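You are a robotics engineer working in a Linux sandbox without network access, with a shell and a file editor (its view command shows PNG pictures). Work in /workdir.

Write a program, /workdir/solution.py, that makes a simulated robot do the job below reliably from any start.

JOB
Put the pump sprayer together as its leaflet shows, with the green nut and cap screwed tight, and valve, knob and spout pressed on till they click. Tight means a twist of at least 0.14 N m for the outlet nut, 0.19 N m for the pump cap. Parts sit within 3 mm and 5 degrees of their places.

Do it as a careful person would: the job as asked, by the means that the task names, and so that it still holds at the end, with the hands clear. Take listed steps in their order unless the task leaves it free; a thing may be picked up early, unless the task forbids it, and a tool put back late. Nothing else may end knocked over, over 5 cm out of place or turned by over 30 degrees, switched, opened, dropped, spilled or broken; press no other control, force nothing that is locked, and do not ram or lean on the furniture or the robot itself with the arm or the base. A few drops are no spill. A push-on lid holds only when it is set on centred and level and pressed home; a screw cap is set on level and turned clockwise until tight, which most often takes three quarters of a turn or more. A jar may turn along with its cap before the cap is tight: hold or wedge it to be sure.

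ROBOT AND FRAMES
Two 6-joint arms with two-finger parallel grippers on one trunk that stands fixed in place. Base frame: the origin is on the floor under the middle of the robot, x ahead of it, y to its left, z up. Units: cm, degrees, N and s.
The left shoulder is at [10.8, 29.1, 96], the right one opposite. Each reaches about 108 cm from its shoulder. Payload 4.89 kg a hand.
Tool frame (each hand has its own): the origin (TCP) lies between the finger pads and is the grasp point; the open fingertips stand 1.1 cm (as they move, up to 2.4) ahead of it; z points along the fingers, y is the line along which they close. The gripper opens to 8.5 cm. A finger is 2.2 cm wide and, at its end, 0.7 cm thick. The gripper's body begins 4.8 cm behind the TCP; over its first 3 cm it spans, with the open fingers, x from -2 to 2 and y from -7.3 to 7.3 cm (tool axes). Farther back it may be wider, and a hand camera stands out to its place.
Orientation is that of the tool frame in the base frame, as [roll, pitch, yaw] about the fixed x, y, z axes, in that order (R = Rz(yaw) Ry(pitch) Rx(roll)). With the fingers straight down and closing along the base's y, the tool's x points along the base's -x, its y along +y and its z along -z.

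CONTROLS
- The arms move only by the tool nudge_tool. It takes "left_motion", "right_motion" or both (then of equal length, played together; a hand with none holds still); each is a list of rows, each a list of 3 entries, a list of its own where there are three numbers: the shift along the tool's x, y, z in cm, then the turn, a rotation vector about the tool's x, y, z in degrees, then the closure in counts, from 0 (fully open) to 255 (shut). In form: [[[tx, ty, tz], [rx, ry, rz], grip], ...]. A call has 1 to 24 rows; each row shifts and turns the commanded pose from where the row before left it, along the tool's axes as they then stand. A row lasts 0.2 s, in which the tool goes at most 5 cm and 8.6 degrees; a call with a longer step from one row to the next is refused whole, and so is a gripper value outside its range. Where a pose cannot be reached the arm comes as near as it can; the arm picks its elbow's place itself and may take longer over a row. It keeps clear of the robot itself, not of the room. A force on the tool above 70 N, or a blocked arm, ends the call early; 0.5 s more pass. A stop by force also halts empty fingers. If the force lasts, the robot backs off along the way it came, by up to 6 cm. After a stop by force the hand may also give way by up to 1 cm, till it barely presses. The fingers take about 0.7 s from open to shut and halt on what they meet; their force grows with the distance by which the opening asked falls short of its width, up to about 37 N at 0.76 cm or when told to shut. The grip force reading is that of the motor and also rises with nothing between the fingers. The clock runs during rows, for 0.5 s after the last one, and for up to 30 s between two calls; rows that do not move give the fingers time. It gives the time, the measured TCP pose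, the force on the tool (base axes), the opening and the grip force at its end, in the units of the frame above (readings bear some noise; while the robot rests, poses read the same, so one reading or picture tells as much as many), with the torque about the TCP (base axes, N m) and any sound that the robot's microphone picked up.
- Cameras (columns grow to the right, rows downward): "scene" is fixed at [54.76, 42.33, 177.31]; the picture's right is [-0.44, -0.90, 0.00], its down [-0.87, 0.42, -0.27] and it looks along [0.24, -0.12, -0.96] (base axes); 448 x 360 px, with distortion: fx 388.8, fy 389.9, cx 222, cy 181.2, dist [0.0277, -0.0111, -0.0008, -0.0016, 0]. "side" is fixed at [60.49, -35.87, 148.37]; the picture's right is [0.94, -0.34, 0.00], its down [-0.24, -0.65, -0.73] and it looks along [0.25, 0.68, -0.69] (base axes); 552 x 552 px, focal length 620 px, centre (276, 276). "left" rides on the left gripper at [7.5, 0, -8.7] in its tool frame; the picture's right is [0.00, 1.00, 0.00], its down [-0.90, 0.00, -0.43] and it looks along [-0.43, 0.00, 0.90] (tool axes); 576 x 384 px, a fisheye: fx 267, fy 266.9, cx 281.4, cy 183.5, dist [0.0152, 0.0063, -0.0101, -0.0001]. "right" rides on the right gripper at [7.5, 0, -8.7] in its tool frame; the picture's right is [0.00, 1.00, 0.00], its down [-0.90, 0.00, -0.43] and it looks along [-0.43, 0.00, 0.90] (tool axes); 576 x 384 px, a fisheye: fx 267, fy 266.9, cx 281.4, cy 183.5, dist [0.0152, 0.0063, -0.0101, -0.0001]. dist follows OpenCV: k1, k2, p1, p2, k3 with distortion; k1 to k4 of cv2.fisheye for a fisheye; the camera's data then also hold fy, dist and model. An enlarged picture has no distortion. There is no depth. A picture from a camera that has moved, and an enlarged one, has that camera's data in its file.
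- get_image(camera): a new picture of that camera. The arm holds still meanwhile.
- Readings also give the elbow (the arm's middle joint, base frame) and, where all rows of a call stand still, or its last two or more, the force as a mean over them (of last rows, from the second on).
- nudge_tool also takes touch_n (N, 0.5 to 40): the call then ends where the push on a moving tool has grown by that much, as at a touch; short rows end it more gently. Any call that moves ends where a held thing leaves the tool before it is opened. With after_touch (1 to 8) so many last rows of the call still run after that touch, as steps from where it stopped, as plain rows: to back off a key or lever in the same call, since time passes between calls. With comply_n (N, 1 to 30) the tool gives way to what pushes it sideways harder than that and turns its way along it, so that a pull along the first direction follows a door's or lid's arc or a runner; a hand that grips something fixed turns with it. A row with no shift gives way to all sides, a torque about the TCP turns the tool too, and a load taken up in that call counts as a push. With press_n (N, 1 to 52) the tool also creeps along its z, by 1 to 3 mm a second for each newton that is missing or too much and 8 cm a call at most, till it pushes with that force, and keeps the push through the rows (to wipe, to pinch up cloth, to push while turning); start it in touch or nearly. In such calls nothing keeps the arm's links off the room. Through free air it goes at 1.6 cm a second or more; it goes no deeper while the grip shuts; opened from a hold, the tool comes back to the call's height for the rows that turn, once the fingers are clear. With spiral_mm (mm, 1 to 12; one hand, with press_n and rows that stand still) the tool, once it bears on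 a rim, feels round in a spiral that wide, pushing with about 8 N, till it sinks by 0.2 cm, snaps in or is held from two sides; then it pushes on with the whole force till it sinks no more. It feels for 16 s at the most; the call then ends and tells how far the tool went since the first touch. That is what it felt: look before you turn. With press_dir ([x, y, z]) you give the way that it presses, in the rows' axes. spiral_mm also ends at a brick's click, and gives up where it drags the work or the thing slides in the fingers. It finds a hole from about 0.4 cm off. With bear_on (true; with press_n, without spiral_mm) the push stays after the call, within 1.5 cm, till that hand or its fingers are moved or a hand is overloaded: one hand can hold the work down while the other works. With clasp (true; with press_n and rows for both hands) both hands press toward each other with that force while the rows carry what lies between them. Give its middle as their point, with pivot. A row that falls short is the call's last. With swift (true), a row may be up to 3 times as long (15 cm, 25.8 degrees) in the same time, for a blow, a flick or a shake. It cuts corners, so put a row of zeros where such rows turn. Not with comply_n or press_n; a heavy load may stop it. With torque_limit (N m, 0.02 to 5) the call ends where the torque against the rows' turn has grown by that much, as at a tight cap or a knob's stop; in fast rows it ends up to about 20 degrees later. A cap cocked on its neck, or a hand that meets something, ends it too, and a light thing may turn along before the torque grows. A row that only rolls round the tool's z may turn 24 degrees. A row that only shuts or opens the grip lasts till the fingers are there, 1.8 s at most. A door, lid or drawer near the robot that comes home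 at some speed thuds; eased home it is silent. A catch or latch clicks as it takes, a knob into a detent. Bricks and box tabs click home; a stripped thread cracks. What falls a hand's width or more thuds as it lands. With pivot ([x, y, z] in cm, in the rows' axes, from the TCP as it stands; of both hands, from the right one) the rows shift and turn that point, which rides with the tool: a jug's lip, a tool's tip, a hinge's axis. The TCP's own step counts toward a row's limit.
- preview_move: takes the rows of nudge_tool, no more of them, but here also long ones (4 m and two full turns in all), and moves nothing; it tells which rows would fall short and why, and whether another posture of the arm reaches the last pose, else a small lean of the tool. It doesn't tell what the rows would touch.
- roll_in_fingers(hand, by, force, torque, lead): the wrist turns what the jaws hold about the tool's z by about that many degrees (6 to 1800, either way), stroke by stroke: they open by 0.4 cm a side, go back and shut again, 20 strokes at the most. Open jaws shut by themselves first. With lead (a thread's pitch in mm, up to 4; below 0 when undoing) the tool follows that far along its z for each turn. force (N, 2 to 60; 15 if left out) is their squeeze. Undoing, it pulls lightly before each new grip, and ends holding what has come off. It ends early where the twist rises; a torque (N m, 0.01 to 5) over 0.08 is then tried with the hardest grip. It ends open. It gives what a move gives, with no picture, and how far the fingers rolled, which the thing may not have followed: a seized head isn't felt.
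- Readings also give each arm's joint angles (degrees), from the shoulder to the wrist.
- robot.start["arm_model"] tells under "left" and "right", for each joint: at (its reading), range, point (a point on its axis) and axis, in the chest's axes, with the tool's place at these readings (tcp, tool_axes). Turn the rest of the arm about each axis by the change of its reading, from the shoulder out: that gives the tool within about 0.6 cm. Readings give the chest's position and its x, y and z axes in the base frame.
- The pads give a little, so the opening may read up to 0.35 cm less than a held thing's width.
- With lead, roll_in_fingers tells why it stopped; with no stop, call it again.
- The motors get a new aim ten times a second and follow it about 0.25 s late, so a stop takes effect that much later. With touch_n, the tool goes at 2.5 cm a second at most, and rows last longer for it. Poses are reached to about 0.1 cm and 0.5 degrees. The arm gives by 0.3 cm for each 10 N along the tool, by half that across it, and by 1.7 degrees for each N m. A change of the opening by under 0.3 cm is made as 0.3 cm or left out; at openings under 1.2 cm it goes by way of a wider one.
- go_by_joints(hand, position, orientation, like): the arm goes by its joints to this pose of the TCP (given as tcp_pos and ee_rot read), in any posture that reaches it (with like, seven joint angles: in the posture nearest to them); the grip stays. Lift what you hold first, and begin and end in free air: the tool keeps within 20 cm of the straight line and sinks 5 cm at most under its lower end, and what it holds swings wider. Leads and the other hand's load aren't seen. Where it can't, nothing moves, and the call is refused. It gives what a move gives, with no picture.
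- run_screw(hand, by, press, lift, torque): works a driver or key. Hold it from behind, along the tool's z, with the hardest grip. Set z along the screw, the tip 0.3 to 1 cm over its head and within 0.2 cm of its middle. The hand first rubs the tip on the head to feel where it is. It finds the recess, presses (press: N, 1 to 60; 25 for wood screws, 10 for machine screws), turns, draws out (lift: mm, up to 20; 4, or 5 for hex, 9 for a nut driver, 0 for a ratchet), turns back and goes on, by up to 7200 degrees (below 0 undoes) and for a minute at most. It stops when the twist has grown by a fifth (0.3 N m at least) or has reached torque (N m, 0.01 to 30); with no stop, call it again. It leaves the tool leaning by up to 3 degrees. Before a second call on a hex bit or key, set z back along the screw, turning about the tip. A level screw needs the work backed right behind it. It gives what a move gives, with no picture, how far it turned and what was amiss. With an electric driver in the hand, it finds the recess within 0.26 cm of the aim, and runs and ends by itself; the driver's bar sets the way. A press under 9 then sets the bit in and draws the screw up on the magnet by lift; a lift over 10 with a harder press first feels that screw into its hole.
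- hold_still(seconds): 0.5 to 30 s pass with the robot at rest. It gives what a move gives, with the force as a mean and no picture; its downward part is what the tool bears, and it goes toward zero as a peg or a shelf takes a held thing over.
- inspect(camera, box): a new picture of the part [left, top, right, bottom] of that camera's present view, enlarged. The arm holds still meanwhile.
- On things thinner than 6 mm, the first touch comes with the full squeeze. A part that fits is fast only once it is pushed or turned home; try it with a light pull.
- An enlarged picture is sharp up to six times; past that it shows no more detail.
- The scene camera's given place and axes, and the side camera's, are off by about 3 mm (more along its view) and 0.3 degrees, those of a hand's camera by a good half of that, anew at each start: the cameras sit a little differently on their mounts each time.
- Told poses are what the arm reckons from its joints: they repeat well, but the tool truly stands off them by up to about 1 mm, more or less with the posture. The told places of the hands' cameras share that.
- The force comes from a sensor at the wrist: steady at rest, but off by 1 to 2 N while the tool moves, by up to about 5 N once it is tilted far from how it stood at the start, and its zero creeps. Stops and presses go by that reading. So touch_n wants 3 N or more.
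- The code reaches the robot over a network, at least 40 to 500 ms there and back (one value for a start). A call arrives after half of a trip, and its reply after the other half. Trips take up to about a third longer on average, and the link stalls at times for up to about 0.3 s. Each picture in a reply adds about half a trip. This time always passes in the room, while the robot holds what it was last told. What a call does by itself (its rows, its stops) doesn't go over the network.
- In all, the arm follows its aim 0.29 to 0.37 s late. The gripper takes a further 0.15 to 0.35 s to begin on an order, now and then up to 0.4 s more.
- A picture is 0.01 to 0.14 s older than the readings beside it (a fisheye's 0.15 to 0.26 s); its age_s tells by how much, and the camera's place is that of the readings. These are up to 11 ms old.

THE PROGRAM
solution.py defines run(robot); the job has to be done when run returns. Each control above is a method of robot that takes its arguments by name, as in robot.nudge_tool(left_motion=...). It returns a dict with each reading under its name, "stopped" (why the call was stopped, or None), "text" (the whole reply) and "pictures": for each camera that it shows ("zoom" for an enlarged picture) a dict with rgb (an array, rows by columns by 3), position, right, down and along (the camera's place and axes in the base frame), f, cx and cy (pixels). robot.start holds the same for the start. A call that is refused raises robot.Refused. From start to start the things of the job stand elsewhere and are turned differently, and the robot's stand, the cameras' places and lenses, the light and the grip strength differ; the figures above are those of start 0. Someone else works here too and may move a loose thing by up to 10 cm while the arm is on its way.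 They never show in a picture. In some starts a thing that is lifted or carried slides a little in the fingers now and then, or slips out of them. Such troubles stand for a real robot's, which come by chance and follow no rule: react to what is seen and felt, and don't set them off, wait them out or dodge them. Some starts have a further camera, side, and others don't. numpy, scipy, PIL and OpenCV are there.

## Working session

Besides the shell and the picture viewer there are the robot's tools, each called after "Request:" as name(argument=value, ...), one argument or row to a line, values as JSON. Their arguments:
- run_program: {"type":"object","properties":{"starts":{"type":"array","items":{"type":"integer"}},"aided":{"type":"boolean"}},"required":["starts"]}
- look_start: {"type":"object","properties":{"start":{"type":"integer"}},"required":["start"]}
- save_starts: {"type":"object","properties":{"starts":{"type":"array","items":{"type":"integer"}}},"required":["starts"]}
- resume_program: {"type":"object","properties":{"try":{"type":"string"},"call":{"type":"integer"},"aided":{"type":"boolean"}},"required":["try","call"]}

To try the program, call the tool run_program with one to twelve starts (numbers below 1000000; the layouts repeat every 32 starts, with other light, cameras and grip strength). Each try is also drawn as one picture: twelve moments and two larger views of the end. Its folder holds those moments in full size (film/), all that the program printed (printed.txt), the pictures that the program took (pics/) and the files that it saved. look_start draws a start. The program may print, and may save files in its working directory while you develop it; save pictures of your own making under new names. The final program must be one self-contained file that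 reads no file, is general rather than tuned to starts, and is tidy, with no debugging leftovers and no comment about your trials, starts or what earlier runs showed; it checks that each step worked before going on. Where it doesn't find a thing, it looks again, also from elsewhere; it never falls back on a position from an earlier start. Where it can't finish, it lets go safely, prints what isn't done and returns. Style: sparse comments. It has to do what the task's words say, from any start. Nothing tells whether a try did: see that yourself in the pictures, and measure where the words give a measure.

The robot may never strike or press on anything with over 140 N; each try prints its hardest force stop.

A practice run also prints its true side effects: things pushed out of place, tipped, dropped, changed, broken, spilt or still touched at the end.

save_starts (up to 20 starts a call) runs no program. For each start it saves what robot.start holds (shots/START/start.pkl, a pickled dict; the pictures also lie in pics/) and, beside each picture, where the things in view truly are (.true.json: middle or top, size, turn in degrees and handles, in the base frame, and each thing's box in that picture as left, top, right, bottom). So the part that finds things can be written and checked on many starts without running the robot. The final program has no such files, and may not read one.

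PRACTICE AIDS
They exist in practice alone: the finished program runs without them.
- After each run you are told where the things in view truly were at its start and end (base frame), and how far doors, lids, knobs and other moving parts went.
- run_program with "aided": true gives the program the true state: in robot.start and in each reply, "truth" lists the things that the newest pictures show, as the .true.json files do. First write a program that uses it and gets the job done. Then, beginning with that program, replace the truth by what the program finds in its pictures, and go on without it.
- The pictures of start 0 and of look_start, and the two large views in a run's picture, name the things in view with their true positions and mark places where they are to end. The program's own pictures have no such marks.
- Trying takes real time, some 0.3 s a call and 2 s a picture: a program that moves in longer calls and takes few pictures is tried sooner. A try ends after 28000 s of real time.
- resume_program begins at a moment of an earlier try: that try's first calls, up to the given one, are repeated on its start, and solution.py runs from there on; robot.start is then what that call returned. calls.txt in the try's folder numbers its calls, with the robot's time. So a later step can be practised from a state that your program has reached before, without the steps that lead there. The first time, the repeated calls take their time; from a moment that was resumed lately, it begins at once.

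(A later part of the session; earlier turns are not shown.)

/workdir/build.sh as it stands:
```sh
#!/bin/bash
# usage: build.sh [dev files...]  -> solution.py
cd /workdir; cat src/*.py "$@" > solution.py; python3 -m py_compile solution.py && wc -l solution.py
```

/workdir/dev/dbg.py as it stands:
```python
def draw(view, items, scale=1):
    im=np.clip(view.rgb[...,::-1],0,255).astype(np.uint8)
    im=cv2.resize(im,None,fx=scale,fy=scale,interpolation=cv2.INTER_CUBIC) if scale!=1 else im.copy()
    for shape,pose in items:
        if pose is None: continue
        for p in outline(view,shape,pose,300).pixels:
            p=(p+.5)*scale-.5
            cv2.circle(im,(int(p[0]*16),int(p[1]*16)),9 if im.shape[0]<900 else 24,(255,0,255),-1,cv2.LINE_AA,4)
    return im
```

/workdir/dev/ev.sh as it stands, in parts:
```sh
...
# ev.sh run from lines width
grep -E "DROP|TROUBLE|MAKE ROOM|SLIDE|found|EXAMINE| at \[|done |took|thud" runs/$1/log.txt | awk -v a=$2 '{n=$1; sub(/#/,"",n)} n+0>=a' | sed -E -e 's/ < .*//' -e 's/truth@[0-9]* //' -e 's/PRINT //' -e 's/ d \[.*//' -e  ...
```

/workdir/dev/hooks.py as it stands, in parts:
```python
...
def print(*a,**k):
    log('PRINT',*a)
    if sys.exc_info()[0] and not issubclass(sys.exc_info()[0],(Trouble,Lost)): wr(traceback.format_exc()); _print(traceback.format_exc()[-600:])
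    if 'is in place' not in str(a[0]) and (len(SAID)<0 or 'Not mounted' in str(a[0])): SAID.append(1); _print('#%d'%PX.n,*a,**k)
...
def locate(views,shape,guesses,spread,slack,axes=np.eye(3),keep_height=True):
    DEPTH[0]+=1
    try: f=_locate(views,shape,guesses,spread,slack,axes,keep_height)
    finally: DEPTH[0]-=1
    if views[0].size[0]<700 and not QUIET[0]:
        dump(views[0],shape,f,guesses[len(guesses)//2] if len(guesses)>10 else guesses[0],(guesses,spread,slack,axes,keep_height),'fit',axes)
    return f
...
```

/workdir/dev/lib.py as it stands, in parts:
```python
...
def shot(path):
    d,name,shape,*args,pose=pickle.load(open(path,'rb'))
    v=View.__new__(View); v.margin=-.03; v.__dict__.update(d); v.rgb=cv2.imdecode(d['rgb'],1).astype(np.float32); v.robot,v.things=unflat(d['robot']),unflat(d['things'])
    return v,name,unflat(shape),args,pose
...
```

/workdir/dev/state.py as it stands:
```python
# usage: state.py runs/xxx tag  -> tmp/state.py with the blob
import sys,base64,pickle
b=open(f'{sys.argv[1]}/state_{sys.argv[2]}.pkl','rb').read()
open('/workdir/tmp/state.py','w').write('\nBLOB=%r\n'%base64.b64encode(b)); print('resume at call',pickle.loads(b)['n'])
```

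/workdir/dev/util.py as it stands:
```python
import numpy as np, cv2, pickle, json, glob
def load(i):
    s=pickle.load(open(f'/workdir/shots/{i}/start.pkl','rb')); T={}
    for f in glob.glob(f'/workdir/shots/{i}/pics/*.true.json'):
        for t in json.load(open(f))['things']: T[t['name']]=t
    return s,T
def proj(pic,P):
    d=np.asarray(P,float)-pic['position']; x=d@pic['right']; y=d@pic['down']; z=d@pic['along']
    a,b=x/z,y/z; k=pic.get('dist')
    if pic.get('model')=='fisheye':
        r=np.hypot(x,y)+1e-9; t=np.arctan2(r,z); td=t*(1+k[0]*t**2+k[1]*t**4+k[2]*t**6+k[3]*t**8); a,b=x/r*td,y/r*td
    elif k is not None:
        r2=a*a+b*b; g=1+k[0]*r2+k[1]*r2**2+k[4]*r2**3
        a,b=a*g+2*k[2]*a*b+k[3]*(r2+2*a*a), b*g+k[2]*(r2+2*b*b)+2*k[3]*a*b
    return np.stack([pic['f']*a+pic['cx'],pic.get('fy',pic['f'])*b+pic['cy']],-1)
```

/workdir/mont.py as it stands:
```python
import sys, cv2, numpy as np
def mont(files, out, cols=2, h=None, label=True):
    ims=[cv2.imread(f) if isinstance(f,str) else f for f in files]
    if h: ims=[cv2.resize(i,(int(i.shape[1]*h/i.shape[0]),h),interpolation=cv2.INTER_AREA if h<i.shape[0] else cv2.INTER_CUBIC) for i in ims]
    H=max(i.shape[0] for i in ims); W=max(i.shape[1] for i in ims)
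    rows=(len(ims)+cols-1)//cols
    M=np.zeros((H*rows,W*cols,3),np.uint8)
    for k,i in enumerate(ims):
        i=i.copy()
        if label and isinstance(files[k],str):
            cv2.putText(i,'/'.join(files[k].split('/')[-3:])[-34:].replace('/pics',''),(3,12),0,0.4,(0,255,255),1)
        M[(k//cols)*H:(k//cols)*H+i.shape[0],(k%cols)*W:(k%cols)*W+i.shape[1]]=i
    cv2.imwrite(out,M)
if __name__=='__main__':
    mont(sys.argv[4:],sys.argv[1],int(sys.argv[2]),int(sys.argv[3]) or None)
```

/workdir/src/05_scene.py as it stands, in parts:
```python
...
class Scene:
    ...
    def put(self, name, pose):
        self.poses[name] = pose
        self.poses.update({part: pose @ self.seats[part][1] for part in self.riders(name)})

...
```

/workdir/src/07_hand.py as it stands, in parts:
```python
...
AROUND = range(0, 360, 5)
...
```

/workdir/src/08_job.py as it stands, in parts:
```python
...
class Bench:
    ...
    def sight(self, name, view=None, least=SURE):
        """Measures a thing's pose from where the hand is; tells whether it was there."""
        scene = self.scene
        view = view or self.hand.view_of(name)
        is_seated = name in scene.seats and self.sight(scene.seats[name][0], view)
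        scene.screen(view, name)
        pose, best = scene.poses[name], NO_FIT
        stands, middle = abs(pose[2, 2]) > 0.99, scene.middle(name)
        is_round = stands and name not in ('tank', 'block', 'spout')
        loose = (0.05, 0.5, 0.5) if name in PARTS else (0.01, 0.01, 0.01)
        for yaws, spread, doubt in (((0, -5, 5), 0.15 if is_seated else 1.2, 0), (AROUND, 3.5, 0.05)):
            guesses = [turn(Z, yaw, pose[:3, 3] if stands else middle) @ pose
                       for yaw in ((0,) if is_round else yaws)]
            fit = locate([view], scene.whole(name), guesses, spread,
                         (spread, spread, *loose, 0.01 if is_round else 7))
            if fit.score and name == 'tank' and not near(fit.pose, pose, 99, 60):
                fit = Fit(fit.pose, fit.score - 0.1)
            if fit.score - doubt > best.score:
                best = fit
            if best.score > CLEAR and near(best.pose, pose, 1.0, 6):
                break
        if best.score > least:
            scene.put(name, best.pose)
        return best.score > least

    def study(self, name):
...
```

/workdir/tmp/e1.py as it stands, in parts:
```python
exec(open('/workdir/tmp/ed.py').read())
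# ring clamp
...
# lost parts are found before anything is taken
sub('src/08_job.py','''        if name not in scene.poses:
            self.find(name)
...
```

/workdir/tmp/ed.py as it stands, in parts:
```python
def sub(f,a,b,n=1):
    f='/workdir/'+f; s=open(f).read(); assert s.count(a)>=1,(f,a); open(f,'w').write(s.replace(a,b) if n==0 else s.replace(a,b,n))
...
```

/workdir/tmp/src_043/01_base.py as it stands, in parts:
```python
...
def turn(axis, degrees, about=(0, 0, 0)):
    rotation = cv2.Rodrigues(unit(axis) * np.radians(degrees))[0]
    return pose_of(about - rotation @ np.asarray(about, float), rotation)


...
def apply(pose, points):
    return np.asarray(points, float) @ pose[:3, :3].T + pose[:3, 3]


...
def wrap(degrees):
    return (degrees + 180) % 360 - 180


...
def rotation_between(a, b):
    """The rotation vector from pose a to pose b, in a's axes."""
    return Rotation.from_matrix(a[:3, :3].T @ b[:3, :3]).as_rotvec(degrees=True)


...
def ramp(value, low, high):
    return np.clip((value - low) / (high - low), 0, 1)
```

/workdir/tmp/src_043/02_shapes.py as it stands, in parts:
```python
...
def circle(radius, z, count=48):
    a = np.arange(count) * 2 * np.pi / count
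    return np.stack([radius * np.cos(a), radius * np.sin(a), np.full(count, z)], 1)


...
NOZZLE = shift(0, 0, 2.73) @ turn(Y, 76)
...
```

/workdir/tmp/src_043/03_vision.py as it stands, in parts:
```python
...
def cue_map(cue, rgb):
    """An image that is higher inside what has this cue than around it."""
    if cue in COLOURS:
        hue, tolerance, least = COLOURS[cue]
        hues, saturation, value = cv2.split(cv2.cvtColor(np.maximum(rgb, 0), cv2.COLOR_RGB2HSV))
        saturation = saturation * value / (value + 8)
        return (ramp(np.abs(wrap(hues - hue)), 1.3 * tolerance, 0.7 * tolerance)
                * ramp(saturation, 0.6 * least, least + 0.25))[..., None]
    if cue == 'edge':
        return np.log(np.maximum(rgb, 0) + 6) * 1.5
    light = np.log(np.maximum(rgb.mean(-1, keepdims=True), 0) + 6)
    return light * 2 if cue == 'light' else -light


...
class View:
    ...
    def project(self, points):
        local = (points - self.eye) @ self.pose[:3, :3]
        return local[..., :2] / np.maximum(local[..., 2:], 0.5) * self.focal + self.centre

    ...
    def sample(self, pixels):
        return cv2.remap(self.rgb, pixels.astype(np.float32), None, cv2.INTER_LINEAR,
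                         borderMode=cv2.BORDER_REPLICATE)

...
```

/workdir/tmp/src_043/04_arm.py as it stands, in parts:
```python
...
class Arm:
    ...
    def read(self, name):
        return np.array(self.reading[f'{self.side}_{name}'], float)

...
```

```bash
cd /workdir && for f in runs/*/log.txt; do awk -v f=$f '/ took /{t=$0} /left the tool/{split(t,a," "); sub(/runs\//,"",f); sub(/\/log.txt/,"",f); print f, a[1],a[2],a[4],a[5],a[7], "->", $1,$2,$4,$5,$NF}' $f; done; for f in runs/*/log.txt; do grep -H "slid in" $f | grep TROUBLE | cut -c1-100; done; cat runs/*/log.txt | awk '/ took /{n[$4]++} END{for(k in n) printf "%s %d; ",k,n[k]}'
```

```text
030_start4 #215 t362 ring 0.84 34.5 -> #216 t365 row 12 thud
035_start11 #484 t794 spout 2.08 34.9 -> #485 t796 row 5 tool
036_start34      -> #33 t62 row 6 tool
036_start34 #197 t334 valve 3.2 30.9 -> #198 t336 row 4 tool
036_start34 #282 t473 ring 0.85 30.7 -> #283 t476 row 5 tool
036_start36 #287 t455 barrel 4.04 39.0 -> #288 t457 row 5 tool
036_start36 #302 t485 barrel 4.04 38.7 -> #325 t517 row 13 tool
040_start36 #206 t362 valve 2.44 38.4 -> #207 t366 row 15 tool
040_start36 #252 t458 valve 2.48 38.9 -> #267 t482 row 2 tool
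040_start40 #33 t57 tube 1.68 41.7 -> #40 t69 row 22 tool
040_start42 #265 t564 valve 2.48 35.7 -> #266 t569 row 20 tool
046_start65 #309 t490 ring 0.84 40.3 -> #310 t494 row 12 thud
barrel 42; cap 64; nut 152; ring 66; spout 101; plunger 42; tube 65; knob 122; valve 120; 
```

```bash
cd /workdir && ./build.sh dev/hooks.py dev/e0.py
```

```text
2322 solution.py
```

Request:
run_program(
  starts=[16,17,18,19,20,21,22,23],
  aided=false,
)

```text
start 16: the program ran to its end; ended at 1152 s after 709 calls; force stops 0; side effects: none; picture: runs/047_start16/film.png
truly, at the start (base frame, cm): sprayer tank middle [83.8, 30.5, 78.5], turned -24.0 degrees; suction tube middle [74.9, 48.4, 79.1], turned -88.0 degrees; sealing ring middle [91.3, 12.2, 72.4], turned 105.0 degrees; pump barrel middle [65.3, 43.7, 76.9], turned -75.0 degrees; pump plunger middle [81.4, 48.7, 80.0], turned -88.0 degrees; outlet nut middle [71.7, 1.1, 73.4], turned 117.0 degrees; safety valve middle [89.1, -2.8, 73.2], turned -175.0 degrees; pump cap middle [62.9, 8.8, 73.5], turned 102.0 degrees; pump knob middle [65.3, 30.8, 73.5], turned 64.0 degrees; spray spout middle [82.9, 6.6, 72.9], turned 115.0 degrees
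truly, at the end (base frame, cm): sprayer tank middle [83.1, 30.4, 78.5], turned -39.0 degrees; suction tube middle [77.1, 35.0, 79.1], turned -170.0 degrees; sealing ring middle [80.7, 32.4, 82.8], turned 63.0 degrees; pump barrel middle [80.7, 32.2, 80.9], turned -131.0 degrees; pump plunger middle [80.6, 32.2, 83.6], turned -119.0 degrees; outlet nut middle [77.1, 35.1, 84.7], turned 81.0 degrees; safety valve middle [77.8, 28.6, 84.4], turned 70.0 degrees; pump cap middle [80.7, 32.2, 84.9], turned 62.0 degrees; pump knob middle [80.6, 32.2, 90.6], turned 64.0 degrees; spray spout middle [71.9, 17.9, 75.1], turned 72.0 degrees
truly, parts that move: brown carton right top flap turns from 90 (shut) to 0 (open) degrees: -0 at the start, -0 to -0 on the way, -0 at the end
#705 Not mounted: spout. The reason: the spout cannot be made out.
real cpu 136

start 17: the program ran to its end; ended at 866 s after 526 calls; force stops 0; side effects: none; picture: runs/047_start17/film.png
truly, at the start (base frame, cm): sprayer tank middle [66.6, 37.6, 78.5], turned 8.0 degrees; suction tube middle [71.2, 56.4, 79.1], turned -113.0 degrees; sealing ring middle [88.0, 37.2, 72.4], turned -31.0 degrees; pump barrel middle [90.1, 46.6, 73.7], turned -11.0 degrees; pump plunger middle [77.2, 53.8, 80.0], turned -113.0 degrees; outlet nut middle [67.5, 2.6, 73.4], turned 99.0 degrees; safety valve middle [80.7, 13.7, 73.2], turned 139.0 degrees; pump cap middle [84.0, 24.9, 73.5], turned 24.0 degrees; pump knob middle [85.1, 2.8, 73.5], turned -65.0 degrees; spray spout middle [63.4, 12.4, 72.9], turned -1.0 degrees; parts block middle [77.0, 53.9, 75.7], turned -113.0 degrees; spout rest middle [67.2, 24.3, 73.2], turned -90.0 degrees
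truly, at the end (base frame, cm): sprayer tank middle [66.4, 36.7, 78.5], turned -6.0 degrees; suction tube middle [58.9, 37.5, 79.1], turned -152.0 degrees; sealing ring middle [63.4, 36.9, 82.8], turned -66.0 degrees; pump barrel middle [63.3, 37.0, 80.9], turned -76.0 degrees; pump plunger middle [63.3, 37.0, 83.6], turned -146.0 degrees; outlet nut middle [58.8, 37.5, 84.7], turned 118.0 degrees; safety valve middle [63.0, 32.4, 84.4], turned -99.0 degrees; pump cap middle [63.4, 37.0, 84.8], turned 16.0 degrees; pump knob middle [63.3, 37.0, 90.6], turned -36.0 degrees; spray spout middle [57.5, 37.6, 87.4], turned -6.0 degrees
truly, parts that move: brown carton right top flap turns from 90 (shut) to 0 (open) degrees: -0 at the start, -0 to -0 on the way, -0 at the end
real cpu 101

start 18: the program ran to its end; ended at 735 s after 460 calls; force stops 0; side effects: none; picture: runs/047_start18/film.png
truly, at the start (base frame, cm): sprayer tank middle [82.4, 30.2, 78.5], turned -15.0 degrees; suction tube middle [72.9, 45.3, 79.1], turned -87.0 degrees; sealing ring middle [80.1, 0.7, 72.4], turned -44.0 degrees; pump barrel middle [83.8, 53.8, 76.9], turned 77.0 degrees; pump plunger middle [79.4, 45.6, 80.0], turned -87.0 degrees; outlet nut middle [65.5, 1.5, 73.4], turned -19.0 degrees; safety valve middle [66.4, 10.3, 73.2], turned -47.0 degrees; pump cap middle [74.8, 10.2, 73.5], turned -90.0 degrees; pump knob middle [87.7, 11.6, 73.5], turned 180.0 degrees; spray spout middle [63.0, 22.9, 72.9], turned -75.0 degrees; parts block middle [79.1, 45.6, 75.7], turned -87.0 degrees; spout rest middle [72.2, 19.3, 73.2], turned -90.0 degrees
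truly, at the end (base frame, cm): sprayer tank middle [81.7, 29.9, 78.5], turned -34.0 degrees; suction tube middle [75.5, 34.2, 79.1], turned -178.0 degrees; sealing ring middle [79.4, 31.6, 82.8], turned -87.0 degrees; pump barrel middle [79.2, 31.6, 80.9], turned -2.0 degrees; pump plunger middle [79.2, 31.6, 83.6], turned -126.0 degrees; outlet nut middle [75.5, 34.2, 84.7], turned 84.0 degrees; safety valve middle [76.7, 27.8, 84.4], turned -136.0 degrees; pump cap middle [79.3, 31.6, 84.9], turned -109.0 degrees; pump knob middle [79.2, 31.6, 90.6], turned -165.0 degrees; spray spout middle [74.4, 34.9, 87.4], turned -34.0 degrees
real cpu 63

start 19: the program ran to its end; ended at 1262 s after 739 calls; force stops 0; side effects: none; picture: runs/047_start19/film.png
truly, at the start (base frame, cm): sprayer tank middle [73.9, -39.7, 78.5], turned -69.0 degrees; suction tube middle [78.2, -19.6, 79.1], turned -137.0 degrees; sealing ring middle [55.0, -58.6, 72.4], turned -88.0 degrees; pump barrel middle [88.6, -18.3, 76.9], turned -60.0 degrees; pump plunger middle [82.6, -24.4, 80.0], turned -137.0 degrees; outlet nut middle [45.5, -39.5, 73.4], turned -138.0 degrees; safety valve middle [55.0, -27.1, 73.2], turned -104.0 degrees; pump cap middle [68.4, -55.6, 73.5], turned -95.0 degrees; pump knob middle [61.6, -64.3, 73.5], turned 136.0 degrees; spray spout middle [43.8, -55.4, 72.9], turned 134.0 degrees
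truly, at the end (base frame, cm): sprayer tank middle [72.1, -40.3, 78.5], turned -93.0 degrees; suction tube middle [72.5, -32.7, 79.1], turned -169.0 degrees; sealing ring middle [72.2, -37.3, 82.8], turned -59.0 degrees; pump barrel middle [72.2, -37.2, 80.9], turned -153.0 degrees; pump plunger middle [72.2, -37.2, 83.6], turned 179.0 degrees; outlet nut middle [72.5, -32.7, 84.7], turned 171.0 degrees; safety valve middle [67.6, -37.1, 84.4], turned 34.0 degrees; pump cap middle [72.2, -37.3, 84.8], turned -104.0 degrees; pump knob middle [72.2, -37.2, 90.6], turned 163.0 degrees; spray spout middle [56.5, -38.2, 75.1], turned 32.0 degrees
#735 Not mounted: spout. The reason: the spout cannot be made out.
real cpu 133

start 20: the program ran to its end; ended at 790 s after 494 calls; force stops 0; side effects: none; picture: runs/047_start20/film.png
truly, at the start (base frame, cm): sprayer tank middle [82.9, 15.1, 78.5], turned -88.0 degrees; suction tube middle [65.2, 43.7, 79.1], turned -92.0 degrees; sealing ring middle [68.2, 7.6, 72.4], turned -88.0 degrees; pump barrel middle [85.3, 43.6, 76.9], turned 41.0 degrees; pump plunger middle [71.7, 43.5, 80.0], turned -92.0 degrees; outlet nut middle [79.4, 1.6, 73.4], turned 153.0 degrees; safety valve middle [61.8, 17.5, 73.2], turned 10.0 degrees; pump cap middle [90.1, 33.2, 73.5], turned 95.0 degrees; pump knob middle [67.1, 52.5, 73.5], turned -21.0 degrees; spray spout middle [61.1, 27.0, 72.9], turned 124.0 degrees; parts block middle [71.4, 43.5, 75.7], turned -92.0 degrees; spout rest middle [67.2, 24.3, 73.2], turned -90.0 degrees
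truly, at the end (base frame, cm): sprayer tank middle [83.5, 15.3, 78.5], turned -91.0 degrees; suction tube middle [83.6, 23.0, 79.1], turned -116.0 degrees; sealing ring middle [83.4, 18.2, 82.8], turned -62.0 degrees; pump barrel middle [83.6, 18.4, 80.9], turned 53.0 degrees; pump plunger middle [83.6, 18.3, 83.6], turned -121.0 degrees; outlet nut middle [83.6, 22.9, 84.7], turned 135.0 degrees; safety valve middle [78.9, 18.4, 84.4], turned -168.0 degrees; pump cap middle [83.5, 18.3, 84.8], turned 129.0 degrees; pump knob middle [83.6, 18.3, 90.6], turned -52.0 degrees; spray spout middle [83.6, 24.3, 87.4], turned -91.0 degrees
real cpu 67

start 21: the program ran to its end; ended at 1595 s after 736 calls; force stops 0; side effects: none; picture: runs/047_start21/film.png
truly, at the start (base frame, cm): sprayer tank middle [63.6, 34.4, 78.5], turned -17.0 degrees; suction tube middle [56.3, 52.2, 79.1], turned -87.0 degrees; sealing ring middle [69.7, 20.7, 72.4], turned 175.0 degrees; pump barrel middle [50.5, 57.1, 76.9], turned -63.0 degrees; pump plunger middle [62.8, 52.6, 80.0], turned -87.0 degrees; outlet nut middle [59.1, 5.7, 73.4], turned 26.0 degrees; safety valve middle [67.1, 12.2, 73.2], turned 125.0 degrees; pump cap middle [71.1, 5.3, 73.5], turned 164.0 degrees; pump knob middle [81.9, 24.9, 73.5], turned -64.0 degrees; spray spout middle [79.7, 7.0, 72.9], turned 90.0 degrees; parts block middle [62.5, 52.6, 75.7], turned -87.0 degrees
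truly, at the end (base frame, cm): sprayer tank middle [67.1, 36.0, 78.5], turned -26.0 degrees; suction tube middle [60.3, 39.3, 79.1], turned -148.0 degrees; sealing ring middle [64.4, 37.4, 82.8], turned 172.0 degrees; pump barrel middle [64.4, 37.3, 80.9], turned -141.0 degrees; pump plunger middle [64.3, 37.3, 83.6], turned -116.0 degrees; outlet nut middle [60.3, 39.3, 84.7], turned 100.0 degrees; safety valve middle [62.4, 33.1, 84.4], turned -102.0 degrees; pump cap middle [64.4, 37.3, 84.9], turned 159.0 degrees; pump knob middle [64.3, 37.3, 90.6], turned -50.0 degrees; spray spout middle [63.1, 23.3, 75.1], turned 132.0 degrees
#732 Not mounted: spout. The reason: the spout cannot be made out.
real cpu 348

start 22: the program ran to its end; ended at 720 s after 464 calls; force stops 0; side effects: none; picture: runs/047_start22/film.png
truly, at the start (base frame, cm): sprayer tank middle [82.9, 26.4, 78.5], turned 87.0 degrees; suction tube middle [72.5, 45.8, 79.1], turned -81.0 degrees; sealing ring middle [84.1, 5.7, 72.4], turned -92.0 degrees; pump barrel middle [66.7, 48.9, 76.9], turned 83.0 degrees; pump plunger middle [78.9, 46.8, 80.0], turned -81.0 degrees; outlet nut middle [67.4, 12.0, 73.4], turned 33.0 degrees; safety valve middle [58.2, 17.5, 73.2], turned 132.0 degrees; pump cap middle [71.1, 3.1, 73.5], turned 176.0 degrees; pump knob middle [58.9, 36.2, 73.5], turned 50.0 degrees; spray spout middle [90.7, 8.0, 72.9], turned -97.0 degrees; spout rest middle [67.2, 19.3, 73.2], turned -90.0 degrees
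truly, at the end (base frame, cm): sprayer tank middle [85.3, 25.9, 78.5], turned 63.0 degrees; suction tube middle [81.8, 19.2, 79.1], turned -106.0 degrees; sealing ring middle [84.0, 23.2, 82.8], turned -94.0 degrees; pump barrel middle [83.9, 23.2, 80.9], turned 44.0 degrees; pump plunger middle [83.9, 23.2, 83.6], turned -108.0 degrees; outlet nut middle [81.8, 19.1, 84.7], turned 133.0 degrees; safety valve middle [88.0, 21.1, 84.4], turned 168.0 degrees; pump cap middle [84.0, 23.2, 84.9], turned 178.0 degrees; pump knob middle [83.9, 23.2, 90.6], turned 38.0 degrees; spray spout middle [81.2, 17.9, 87.4], turned 63.0 degrees
real cpu 67

start 23: the program ran to its end; ended at 835 s after 484 calls; force stops 0; side effects: none; picture: runs/047_start23/film.png
truly, at the start (base frame, cm): sprayer tank middle [84.3, 31.1, 78.5], turned -32.0 degrees; suction tube middle [69.4, 49.1, 79.1], turned -98.0 degrees; sealing ring middle [73.2, -2.1, 72.4], turned 39.0 degrees; pump barrel middle [94.6, 49.9, 76.9], turned 163.0 degrees; pump plunger middle [75.8, 48.1, 80.0], turned -98.0 degrees; outlet nut middle [89.2, 16.3, 73.4], turned 180.0 degrees; safety valve middle [64.8, 28.1, 73.2], turned 76.0 degrees; pump cap middle [86.2, 8.7, 73.5], turned 38.0 degrees; pump knob middle [64.5, 9.9, 73.5], turned 113.0 degrees; spray spout middle [78.1, -3.8, 73.1], turned -70.0 degrees; spout rest middle [72.2, 19.3, 73.2], turned -90.0 degrees; parts block middle [75.6, 48.2, 75.7], turned -98.0 degrees
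truly, at the end (base frame, cm): sprayer tank middle [83.8, 30.9, 78.5], turned -47.0 degrees; suction tube middle [78.6, 36.4, 79.1], turned 173.0 degrees; sealing ring middle [81.6, 33.1, 82.8], turned 14.0 degrees; pump barrel middle [81.6, 33.0, 80.9], turned 80.0 degrees; pump plunger middle [81.6, 33.0, 83.6], turned -128.0 degrees; outlet nut middle [78.6, 36.4, 84.7], turned 70.0 degrees; safety valve middle [78.4, 29.9, 84.4], turned -117.0 degrees; pump cap middle [81.7, 33.1, 84.9], turned -5.0 degrees; pump knob middle [81.7, 33.0, 90.6], turned 136.0 degrees; spray spout middle [77.7, 37.4, 87.4], turned -47.0 degrees
real cpu 92
```

```bash
cd /workdir && n=$(grep -n "done knob" runs/047_start16/log.txt | cut -d: -f1); tail -n +$n runs/047_start16/log.txt | sed -E -e 's/ +/ /g' -e 's/^(#[0-9]+) t[0-9]+/\1/' | cut -c1-120 | head -48
```

```text
#399 done knob cpu 2 
#399 saved knob
#399 PRINT The knob is in place.
#399 plan spout 5.82 lie tilt 8 roll -42 cpu 9.4
#403 fit v0403_66_spout 0.83 d [-0.01 -0.01 0. ] r [0. 0. 0.]
#403 take spout [82.9 6.8 72.85] tilt 90 
#407 took spout 2.07 2.08 32.6 [ 0.2 -0.2 -0.9]
#407 carry spout 5 z 77 77 77 
#410 fit v0410_67_spout 0.66 d [ 0.01 0.04 -0.08] r [-0.5 0.3 -0. ]
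#410 fit v0410_68_spout 0.66 d [ 0.01 0.04 -0.09] r [-0.3 0.4 -0. ]
#411 lower from [ 7.41 -35.95 3.3 ] 
 #412 t645 nudge_tool: row 7 (left hand): touch 
#412 lowered to [ 7.42 -35.95 1.12] [0. 0.1 1.8]
#414 plan spout 4.88 up tilt 46 roll -39 cpu 7.2
#417 fit v0417_69_spout 0.77 d [-0.07 -0.06 0. ] r [-0. 0. -0.4]
#417 take spout [66.3 -0.42 72.85] tilt 90 
#421 took spout 2.07 2.08 33.0 [-0.4 1.1 -1.4]
#421 carry spout 17 z 78 83 79 
#424 fit v0424_70_spout 0.63 d [-0.02 0. -0.05] r [-0.1 -2.9 -0. ]
#424 fit v0424_71_spout 0.63 d [-0.23 0. 0.19] r [ 0.2 22.9 0.3]
#424 fit v0424_72_rest 0.84 d [ 0.03 -0.08 0. ] r [ 0. -0. 0.]
#427 lower from [ 1.65 -15.36 2.82] 
 #428 t675 nudge_tool: row 4 (left hand): touch 
#428 lowered to [ 1.7 -15.34 1.55] [1.6 0.5 0.9]
#430 plan spout 3.38 mount tilt 0 roll -68 cpu 0.2
#433 fit v0433_73_rest 0.69 d [-0.05 0.02 -0. ] r [-0. 0. 0.]
#433 fit v0433_74_spout 0.46 d [-0.08 0.05 -0. ] r [-0. 0. -5.9]
#433 fit v0433_75_spout 0.64 d [ 0.7 -0.94 -0. ] r [ -0. 0. -49.7]
#433 plan spout 3.52 mount tilt 0 roll -18 cpu 0.1
#436 fit v0436_76_rest 0.58 d [ 0.01 0.01 -0. ] r [-0. 0. 0.]
#436 fit v0436_77_rest 0.58 d [ 0.01 0.01 -0. ] r [-0. 0. 0.]
#436 fit v0436_78_spout 0.84 d [ 0.28 -0.14 0.01] r [ 0. 0.1 11.4]
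#436 fit v0436_79_spout 0.85 d [-1.05 -2.48 0.01] r [ -0.2 0. -168.5]
#436 plan spout 3.05 mount tilt 0 roll -80 cpu 0.1
#439 fit v0439_80_rest 0.69 d [-0.01 -0. -0. ] r [-0. -0. -0.]
#439 fit v0439_81_spout 0.48 d [-0. -0.01 0.01] r [ 0. -0. -1.8]
#439 fit v0439_82_spout 0.59 d [-1.3 -0.03 -0. ] r [-0. 0. 59.8]
#439 plan spout 3.45 mount tilt 0 roll 52 cpu 0.2
#442 fit v0442_83_rest 0.79 d [ 0.01 0.01 -0. ] r [ 0. 0. -0.]
#442 fit v0442_84_spout 0.86 d [ 0.28 -0.14 0.02] r [ 0.1 0.1 11.4]
#442 fit v0442_85_spout 0.86 d [-1.05 -2.48 0.01] r [ -0.1 0.2 -168.5]
#442 plan spout 3.09 mount tilt 0 roll -80 cpu 0.1
#445 fit v0445_86_rest 0.70 d [-0.02 -0. -0. ] r [-0. -0. 0.]
#445 fit v0445_87_spout 0.48 d [-0.04 0.02 -0.01] r [-0. -0. -3.9]
#445 fit v0445_88_spout 0.62 d [ 0.64 -0.72 -0. ] r [ -0. 0. -39.9]
#445 plan spout 3.49 mount tilt 0 roll -28 cpu 0.1
#448 fit v0448_89_rest 0.56 d [ 0.02 0.01 -0. ] r [-0. 0. -0.]
#448 fit v0448_90_rest 0.56 d [ 0.02 0.01 -0. ] r [-0. 0. -0.]
```

```bash
cd /workdir && r=runs/047_start16; python3 mont.py tmp/m.jpg 4 380 $r/v0424_70_spout.jpg $r/v0424_71_spout.jpg $r/v0433_74_spout.jpg $r/v0433_75_spout.jpg $r/v0436_78_spout.jpg $r/v0436_79_spout.jpg $r/v0439_81_spout.jpg $r/v0439_82_spout.jpg; for s in 19 21; do n=$(grep -n "done knob" runs/047_start$s/log.txt | cut -d: -f1); tail -n +$n runs/047_start$s/log.txt | grep -A22 -m1 "plan spout.*mount" | grep -v _rest| sed -E -e 's/ +/ /g' -e 's/^(#[0-9]+) t[0-9]+/\1/' | cut -c1-100 | head -12; done
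```

```text
#459 plan spout 3.5 mount tilt 0 roll -30 cpu 0.1
#463 fit v0463_78_spout 0.46 d [ 0.02 -0.13 0. ] r [0. 0. 6.6]
#463 fit v0463_79_spout 0.55 d [-0.16 -1.15 -0. ] r [ 0. 0. -51.3]
#463 plan spout 3.04 mount tilt 0 roll 22 cpu 0.1
#466 fit v0466_82_spout 0.86 d [ 0.09 -0.26 0.01] r [ 0. 0.1 12.2]
#466 fit v0466_83_spout 0.85 d [-2.44 -1.16 0. ] r [ -0.1 0.1 -167.8]
#466 plan spout 3.09 mount tilt 0 roll -42 cpu 0.2
#469 fit v0469_85_spout 0.49 d [ 0.01 -0.12 -0. ] r [-0. 0. 6.]
#469 fit v0469_86_spout 0.59 d [-1.17 0.89 -0. ] r [-0. 0. 64.4]
#469 plan spout 3.13 mount tilt 0 roll -94 cpu 0.2
#472 fit v0472_89_spout 0.42 d [-0.02 -0.08 0. ] r [-0.1 0. 4.3]
#472 fit v0472_90_spout 0.84 d [-2.46 -1.16 0.01] r [ 0. -0.1 -167.6]
#452 plan spout 3.92 mount tilt 0 roll -125 cpu 0.1
#455 fit v0455_78_spout 0.42 d [ 0. 0.02 -0. ] r [-0. 0. 1.9]
#455 fit v0455_79_spout 0.62 d [1.21 0.06 0. ] r [ -0.1 0. -54.9]
#455 plan spout 3.47 mount tilt 0 roll -70 cpu 0.1
#458 fit v0458_82_spout 0.87 d [0.19 0.16 0.01] r [-0. 0.1 11.2]
#458 fit v0458_83_spout 0.86 d [ 1.55 -2.16 0.02] r [ -0.1 -0.1 -168.8]
#458 plan spout 3.67 mount tilt 0 roll -136 cpu 0.1
#461 fit v0461_85_spout 0.43 d [-0.01 0.01 -0.01] r [-0. -0. 1.2]
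#461 fit v0461_86_spout 0.55 d [-0.7 -1.17 -0.01] r [ 0. -0. 59.9]
#461 plan spout 32.53 up tilt 45 roll -3 cpu 7.4
#461 PRINT STUDY spout
#461 plan spout 32.53 up tilt 45 roll -3 cpu 7.7
```

View /workdir/tmp/m.jpg

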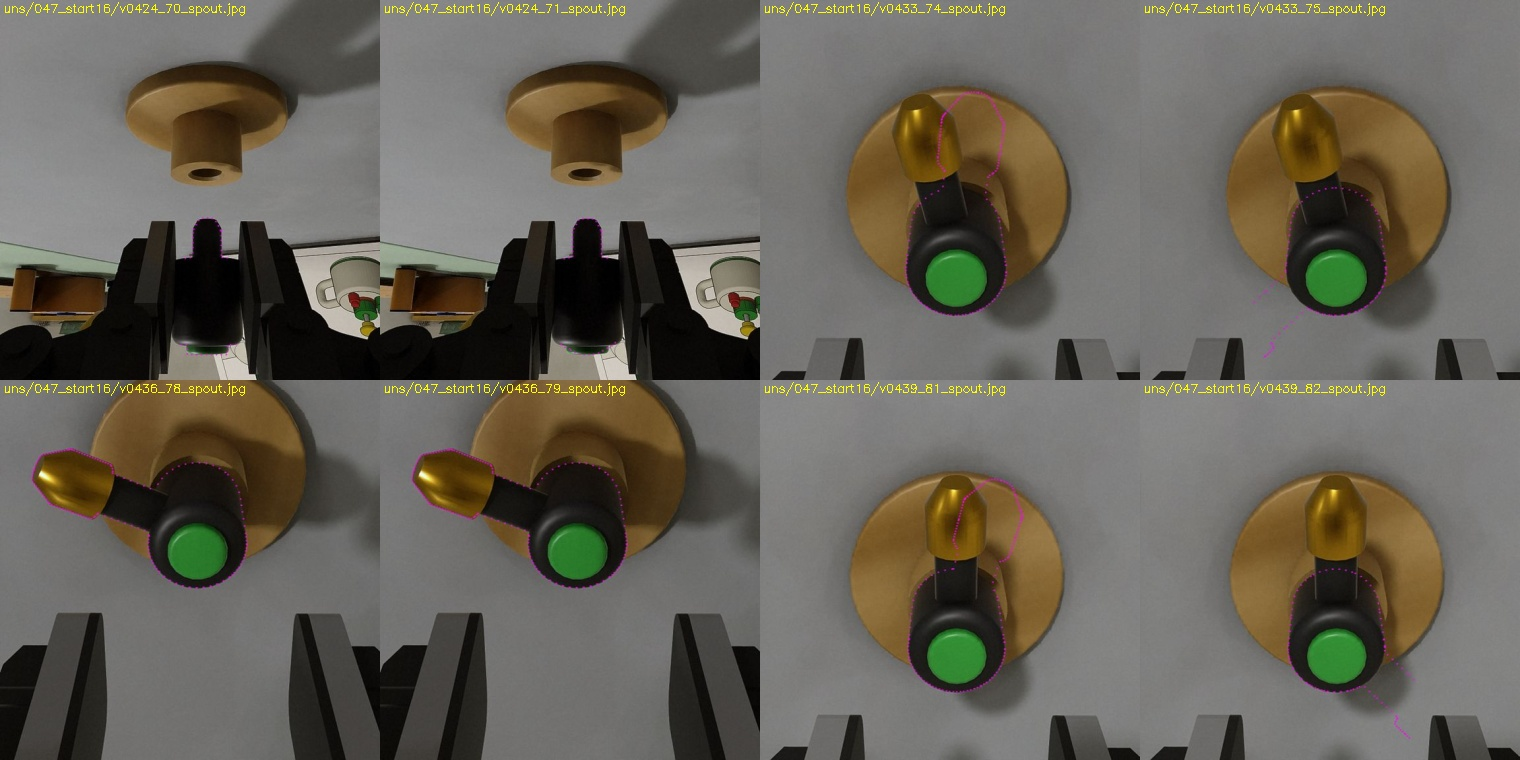

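```bash
cd /workdir && cat > tmp/t2.py <<'EOF'
exec(open('/workdir/dev/lib.py').read())
cases=[('047_start16/v0433_74_spout','047_start16/v0436_78_spout'),('047_start16/v0439_81_spout','047_start16/v0436_78_spout'),('047_start19/v0463_78_spout','047_start19/v0466_82_spout'),('047_start19/v0469_85_spout','047_start19/v0466_82_spout'),('047_start21/v0455_78_spout','047_start21/v0458_82_spout'),('047_start21/v0461_85_spout','047_start21/v0458_82_spout'),('047_start16/v0436_78_spout','047_start16/v0436_78_spout')]
for p,q in cases:
    v,name,shape,args,pose=shot('/workdir/runs/%s.pkl'%p); true=shot('/workdir/runs/%s.pkl'%q)[-1]
    pts=apply(true@NOZZLE,np.vstack([circle(.45,2.7),circle(.45,3.1)])); px=v.project(pts)
    hsv=cv2.cvtColor(v.sample(px[None]),cv2.COLOR_RGB2HSV)[0]
    w=cv2.cvtColor(v.sample(v.project(apply(true,circle(2.3,-0.43)))[None]),cv2.COLOR_RGB2HSV)[0]
    g=args[0][0]
    f=locate([v],shape,[true],0.15,args[2])
    fa=locate([v],shape,[turn(Z,y,g[:3,3])@g for y in AROUND],0.15,args[2])
    print(p,'brass',np.percentile(hsv,(20,80),axis=0).T.ravel(),'wood',np.median(w,0),'true %.2f'%f.score,'around %.2f %.0f'%(fa.score,rotation_between(true,fa.pose)[2]))
EOF
python3 tmp/t2.py
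```

```text
047_start16/v0433_74_spout brass [ 38.34  41.29   0.9    0.94  81.54 117.29] wood [ 36.49   0.63 123.04] true 0.67 around 0.64 119
047_start16/v0439_81_spout brass [ 38.58  41.21   0.9    0.94  90.47 125.28] wood [ 36.49   0.63 131.04] true 0.71 around 0.59 128
047_start19/v0463_78_spout brass [ 40.08  42.96   0.89   0.94  76.56 110.12] wood [ 36.     0.58 103.84] true 0.73 around 0.55 -142
047_start19/v0469_85_spout brass [ 40.38  43.58   0.88   0.95  78.06 117.3 ] wood [ 36.     0.6  100.79] true 0.73 around 0.57 -131
047_start21/v0455_78_spout brass [ 39.74  41.88   0.91   0.95  79.62 103.32] wood [ 36.18   0.66 101.01] true 0.59 around 0.61 114
047_start21/v0461_85_spout brass [39.57 41.28  0.92  0.95 77.26 97.12] wood [36.51  0.65 99.39] true 0.64 around 0.57 -130
047_start16/v0436_78_spout brass [ 38.18  40.96   0.91   0.95  71.66 103.63] wood [ 36.36   0.62 111.94] true 0.84 around 0.85 0
```

```bash
cd /workdir && cat > tmp/e2.py <<'EOF'
exec(open('/workdir/tmp/ed.py').read())
sub('src/03_vision.py','''        return (ramp(np.abs(wrap(hues - hue)), 1.3 * tolerance, 0.7 * tolerance)
                * ramp(saturation, 0.6 * least, least + 0.25))[..., None]
''','''        strength = ramp(saturation, 0.6 * least, least + 0.25)
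        if cue == 'brass':  # has the hue of wood, but is more saturated
            strength += ramp(saturation, 0.62, 0.85)
        return (ramp(np.abs(wrap(hues - hue)), 1.3 * tolerance, 0.7 * tolerance) * strength)[..., None]
''')
EOF
python3 tmp/e2.py; python3 tmp/t2.py | sed -e 's/brass.*true/true/'; cat tmp/b2.py; ls shots | tr '\n' ' '
```

```text
047_start16/v0433_74_spout true 0.77 around 0.77 0
047_start16/v0439_81_spout true 0.80 around 0.80 0
047_start19/v0463_78_spout true 0.75 around 0.76 0
047_start19/v0469_85_spout true 0.76 around 0.75 0
047_start21/v0455_78_spout true 0.77 around 0.77 0
047_start21/v0461_85_spout true 0.71 around 0.72 0
047_start16/v0436_78_spout true 0.87 around 0.87 0
exec(open('/workdir/dev/lib.py').read()); exec(open('/workdir/dev/pano.py').read())
import time
THINGS = ('tank', 'block', 'rest', 'cap', 'knob', 'ring', 'nut', 'valve', 'barrel', 'spout')
ims=[]
for i in map(int,sys.argv[1].split(',')):
    p,T,rob=pano(i); v=View(p); v.robot=rob; sc=Scene(); t=time.time()
    ok=sc.find_table(v); w=sc.white(v); v=View(p,w); v.robot=rob; out=[]
    for n in THINGS:
        t0=time.time(); f=sc.search(v,n,n=='spout')
        if f.score>SURE: sc.discover(n,f.pose)
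        out.append('%s %.2f %s'%(n[:3],f.score,versus(n,f.pose,T))+(' %.0fs'%(time.time()-t0) if time.time()-t0>4 else ''))
    print(i,' | '.join(out),flush=True)
0 1 10 11 12 13 14 15 2 3 4 5 6 7 8 9 
```

```bash
cd /workdir && cat > tmp/e3.py <<'EOF'
exec(open('/workdir/tmp/ed.py').read())
sub('src/08_job.py','''        if best.score > least:
            scene.put(name, best.pose)
        return best.score > least
''','''        if best.score <= least:
            return False
        if is_seated:
            base, seat = scene.seats[name]
            scene.seat(name, base, seat @ turn(Z, rotation_between(pose, best.pose)[2]))
        scene.put(name, best.pose)
        return True
''')
EOF
python3 tmp/e3.py; python3 tmp/b2.py 0,3,5,12,15 | sed -e 's/ tan.*spo/ spo/'; for s in 16 17 18 19 20 21 22 23; do echo "== $s"; grep -E "TROUBLE|MAKE ROOM|SLIDE|FIND|STUDY|HIGH|left the tool|thud" runs/047_start$s/log.txt | sed -E -e 's/ < .*//' -e 's/PRINT //' -e 's/ +/ /g' -e 's/^(#[0-9]+) t[0-9]+/\1/' | grep -v "cannot be made out" | cut -c1-70 | head -12 | tr '\n' '|'; echo; done
```

```text
0 spo 0.71 0.5/0 5s
3 spo 0.72 0.3/0
5 spo 0.69 0.3/0 7s
12 spo 0.60 0.3/5 28s
15 spo 0.63 0.4/24 28s
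== 16

== 17
#47 FIND barrel|#253 STUDY barrel|
== 18
#50 STUDY nut|
== 19
#158 STUDY valve|
== 20
#56 carry nut 32 z 77 85 77 HIGH 8|#83 STUDY nut|#415 carry knob 15 z 78 86 78 HIGH 8|
== 21
#461 STUDY spout|#471 SLIDE TANK spout True cpu 9 [64.41 37.17] |#471 MAKE ROOM spout True cpu 9|
== 22
#50 STUDY nut|#425 carry spout 26 z 78 91 79 HIGH 12|
== 23
```

```bash
cd /workdir && python3 dev/state.py runs/047_start16 knob && ./build.sh dev/hooks.py tmp/state.py dev/e0.py
```

```text
resume at call 399
2330 solution.py
```

Request:
resume_program(
  try="047_start16",
  call=399,
  aided=false,
)

```text
start 16: the program ran to its end; ended at 716 s after 58 calls; force stops 0; side effects: none; picture: runs/048_start16/film.png
truly, at the start (base frame, cm): sprayer tank middle [83.8, 30.5, 78.5], turned -24.0 degrees; suction tube middle [74.9, 48.4, 79.1], turned -88.0 degrees; sealing ring middle [91.3, 12.2, 72.4], turned 105.0 degrees; pump barrel middle [65.3, 43.7, 76.9], turned -75.0 degrees; pump plunger middle [81.4, 48.7, 80.0], turned -88.0 degrees; outlet nut middle [71.7, 1.1, 73.4], turned 117.0 degrees; safety valve middle [89.1, -2.8, 73.2], turned -175.0 degrees; pump cap middle [62.9, 8.8, 73.5], turned 102.0 degrees; pump knob middle [65.3, 30.8, 73.5], turned 64.0 degrees; spray spout middle [82.9, 6.6, 72.9], turned 115.0 degrees
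truly, at the end (base frame, cm): sprayer tank middle [83.2, 30.3, 78.5], turned -39.0 degrees; suction tube middle [77.2, 35.0, 79.1], turned -170.0 degrees; sealing ring middle [80.8, 32.3, 82.8], turned 62.0 degrees; pump barrel middle [80.8, 32.2, 80.9], turned -131.0 degrees; pump plunger middle [80.7, 32.2, 83.6], turned -119.0 degrees; outlet nut middle [77.2, 35.1, 84.7], turned 81.0 degrees; safety valve middle [77.9, 28.6, 84.4], turned 70.0 degrees; pump cap middle [80.8, 32.2, 84.9], turned 62.0 degrees; pump knob middle [80.7, 32.2, 90.6], turned 64.0 degrees; spray spout middle [76.2, 35.9, 87.4], turned -38.0 degrees
truly, parts that move: brown carton right top flap turns from 90 (shut) to 0 (open) degrees: -0 at the start, -0 to -0 on the way, -0 at the end
real cpu 19
```

```bash
cd /workdir && grep -A40 -m1 "plan spout.*mount" runs/048_start16/log.txt | grep -v _rest| sed -E -e 's/ +/ /g' -e 's/^(#[0-9]+) t[0-9]+/\1/' | cut -c1-100 | head -14; ./build.sh dev/hooks.py dev/e0.py
```

```text
#430 plan spout 3.38 mount tilt 0 roll -68 cpu 0.1
#433 fit v0433_09_spout 0.81 d [ 0.18 -0.15 0.01] r [ 0.2 -0. 9. ]
#433 fit v0433_10_spout 0.81 d [-1.15 -2.49 0.01] r [ 0. 0.2 -171. ]
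#433 take spout [71.74 18.11 75.06] tilt 0 
#437 took spout 2.07 2.08 32.6 [ 0.5 0.6 -0.7]
#437 carry spout 18 z 80 98 98 
#440 fit v0440_11_spout 0.88 d [ 0.11 0.03 -0.18] r [-0.4 1.7 0.1]
#440 fit v0440_12_tank 0.72 d [ 0.03 -0.03 -0. ] r [0. 0. 0.1]
#441 carry spout 5 z 98 98 91 
#443 lower from [-4.57 0.01 15.13] 
 #444 t696 nudge_tool: row 5 (left hand): touch 
#444 lowered to [-4.57 0.02 13.56] [0.3 0.8 1.8]
#446 fit v0446_13_spout 0.82 d [ 0.12 -0.25 -0.05] r [-0.6 -0.5 -9.8]
#446 fit v0446_14_tank 0.71 d [ 0.1 -0.07 -0. ] r [-0. -0. -0.1]
2328 solution.py
```

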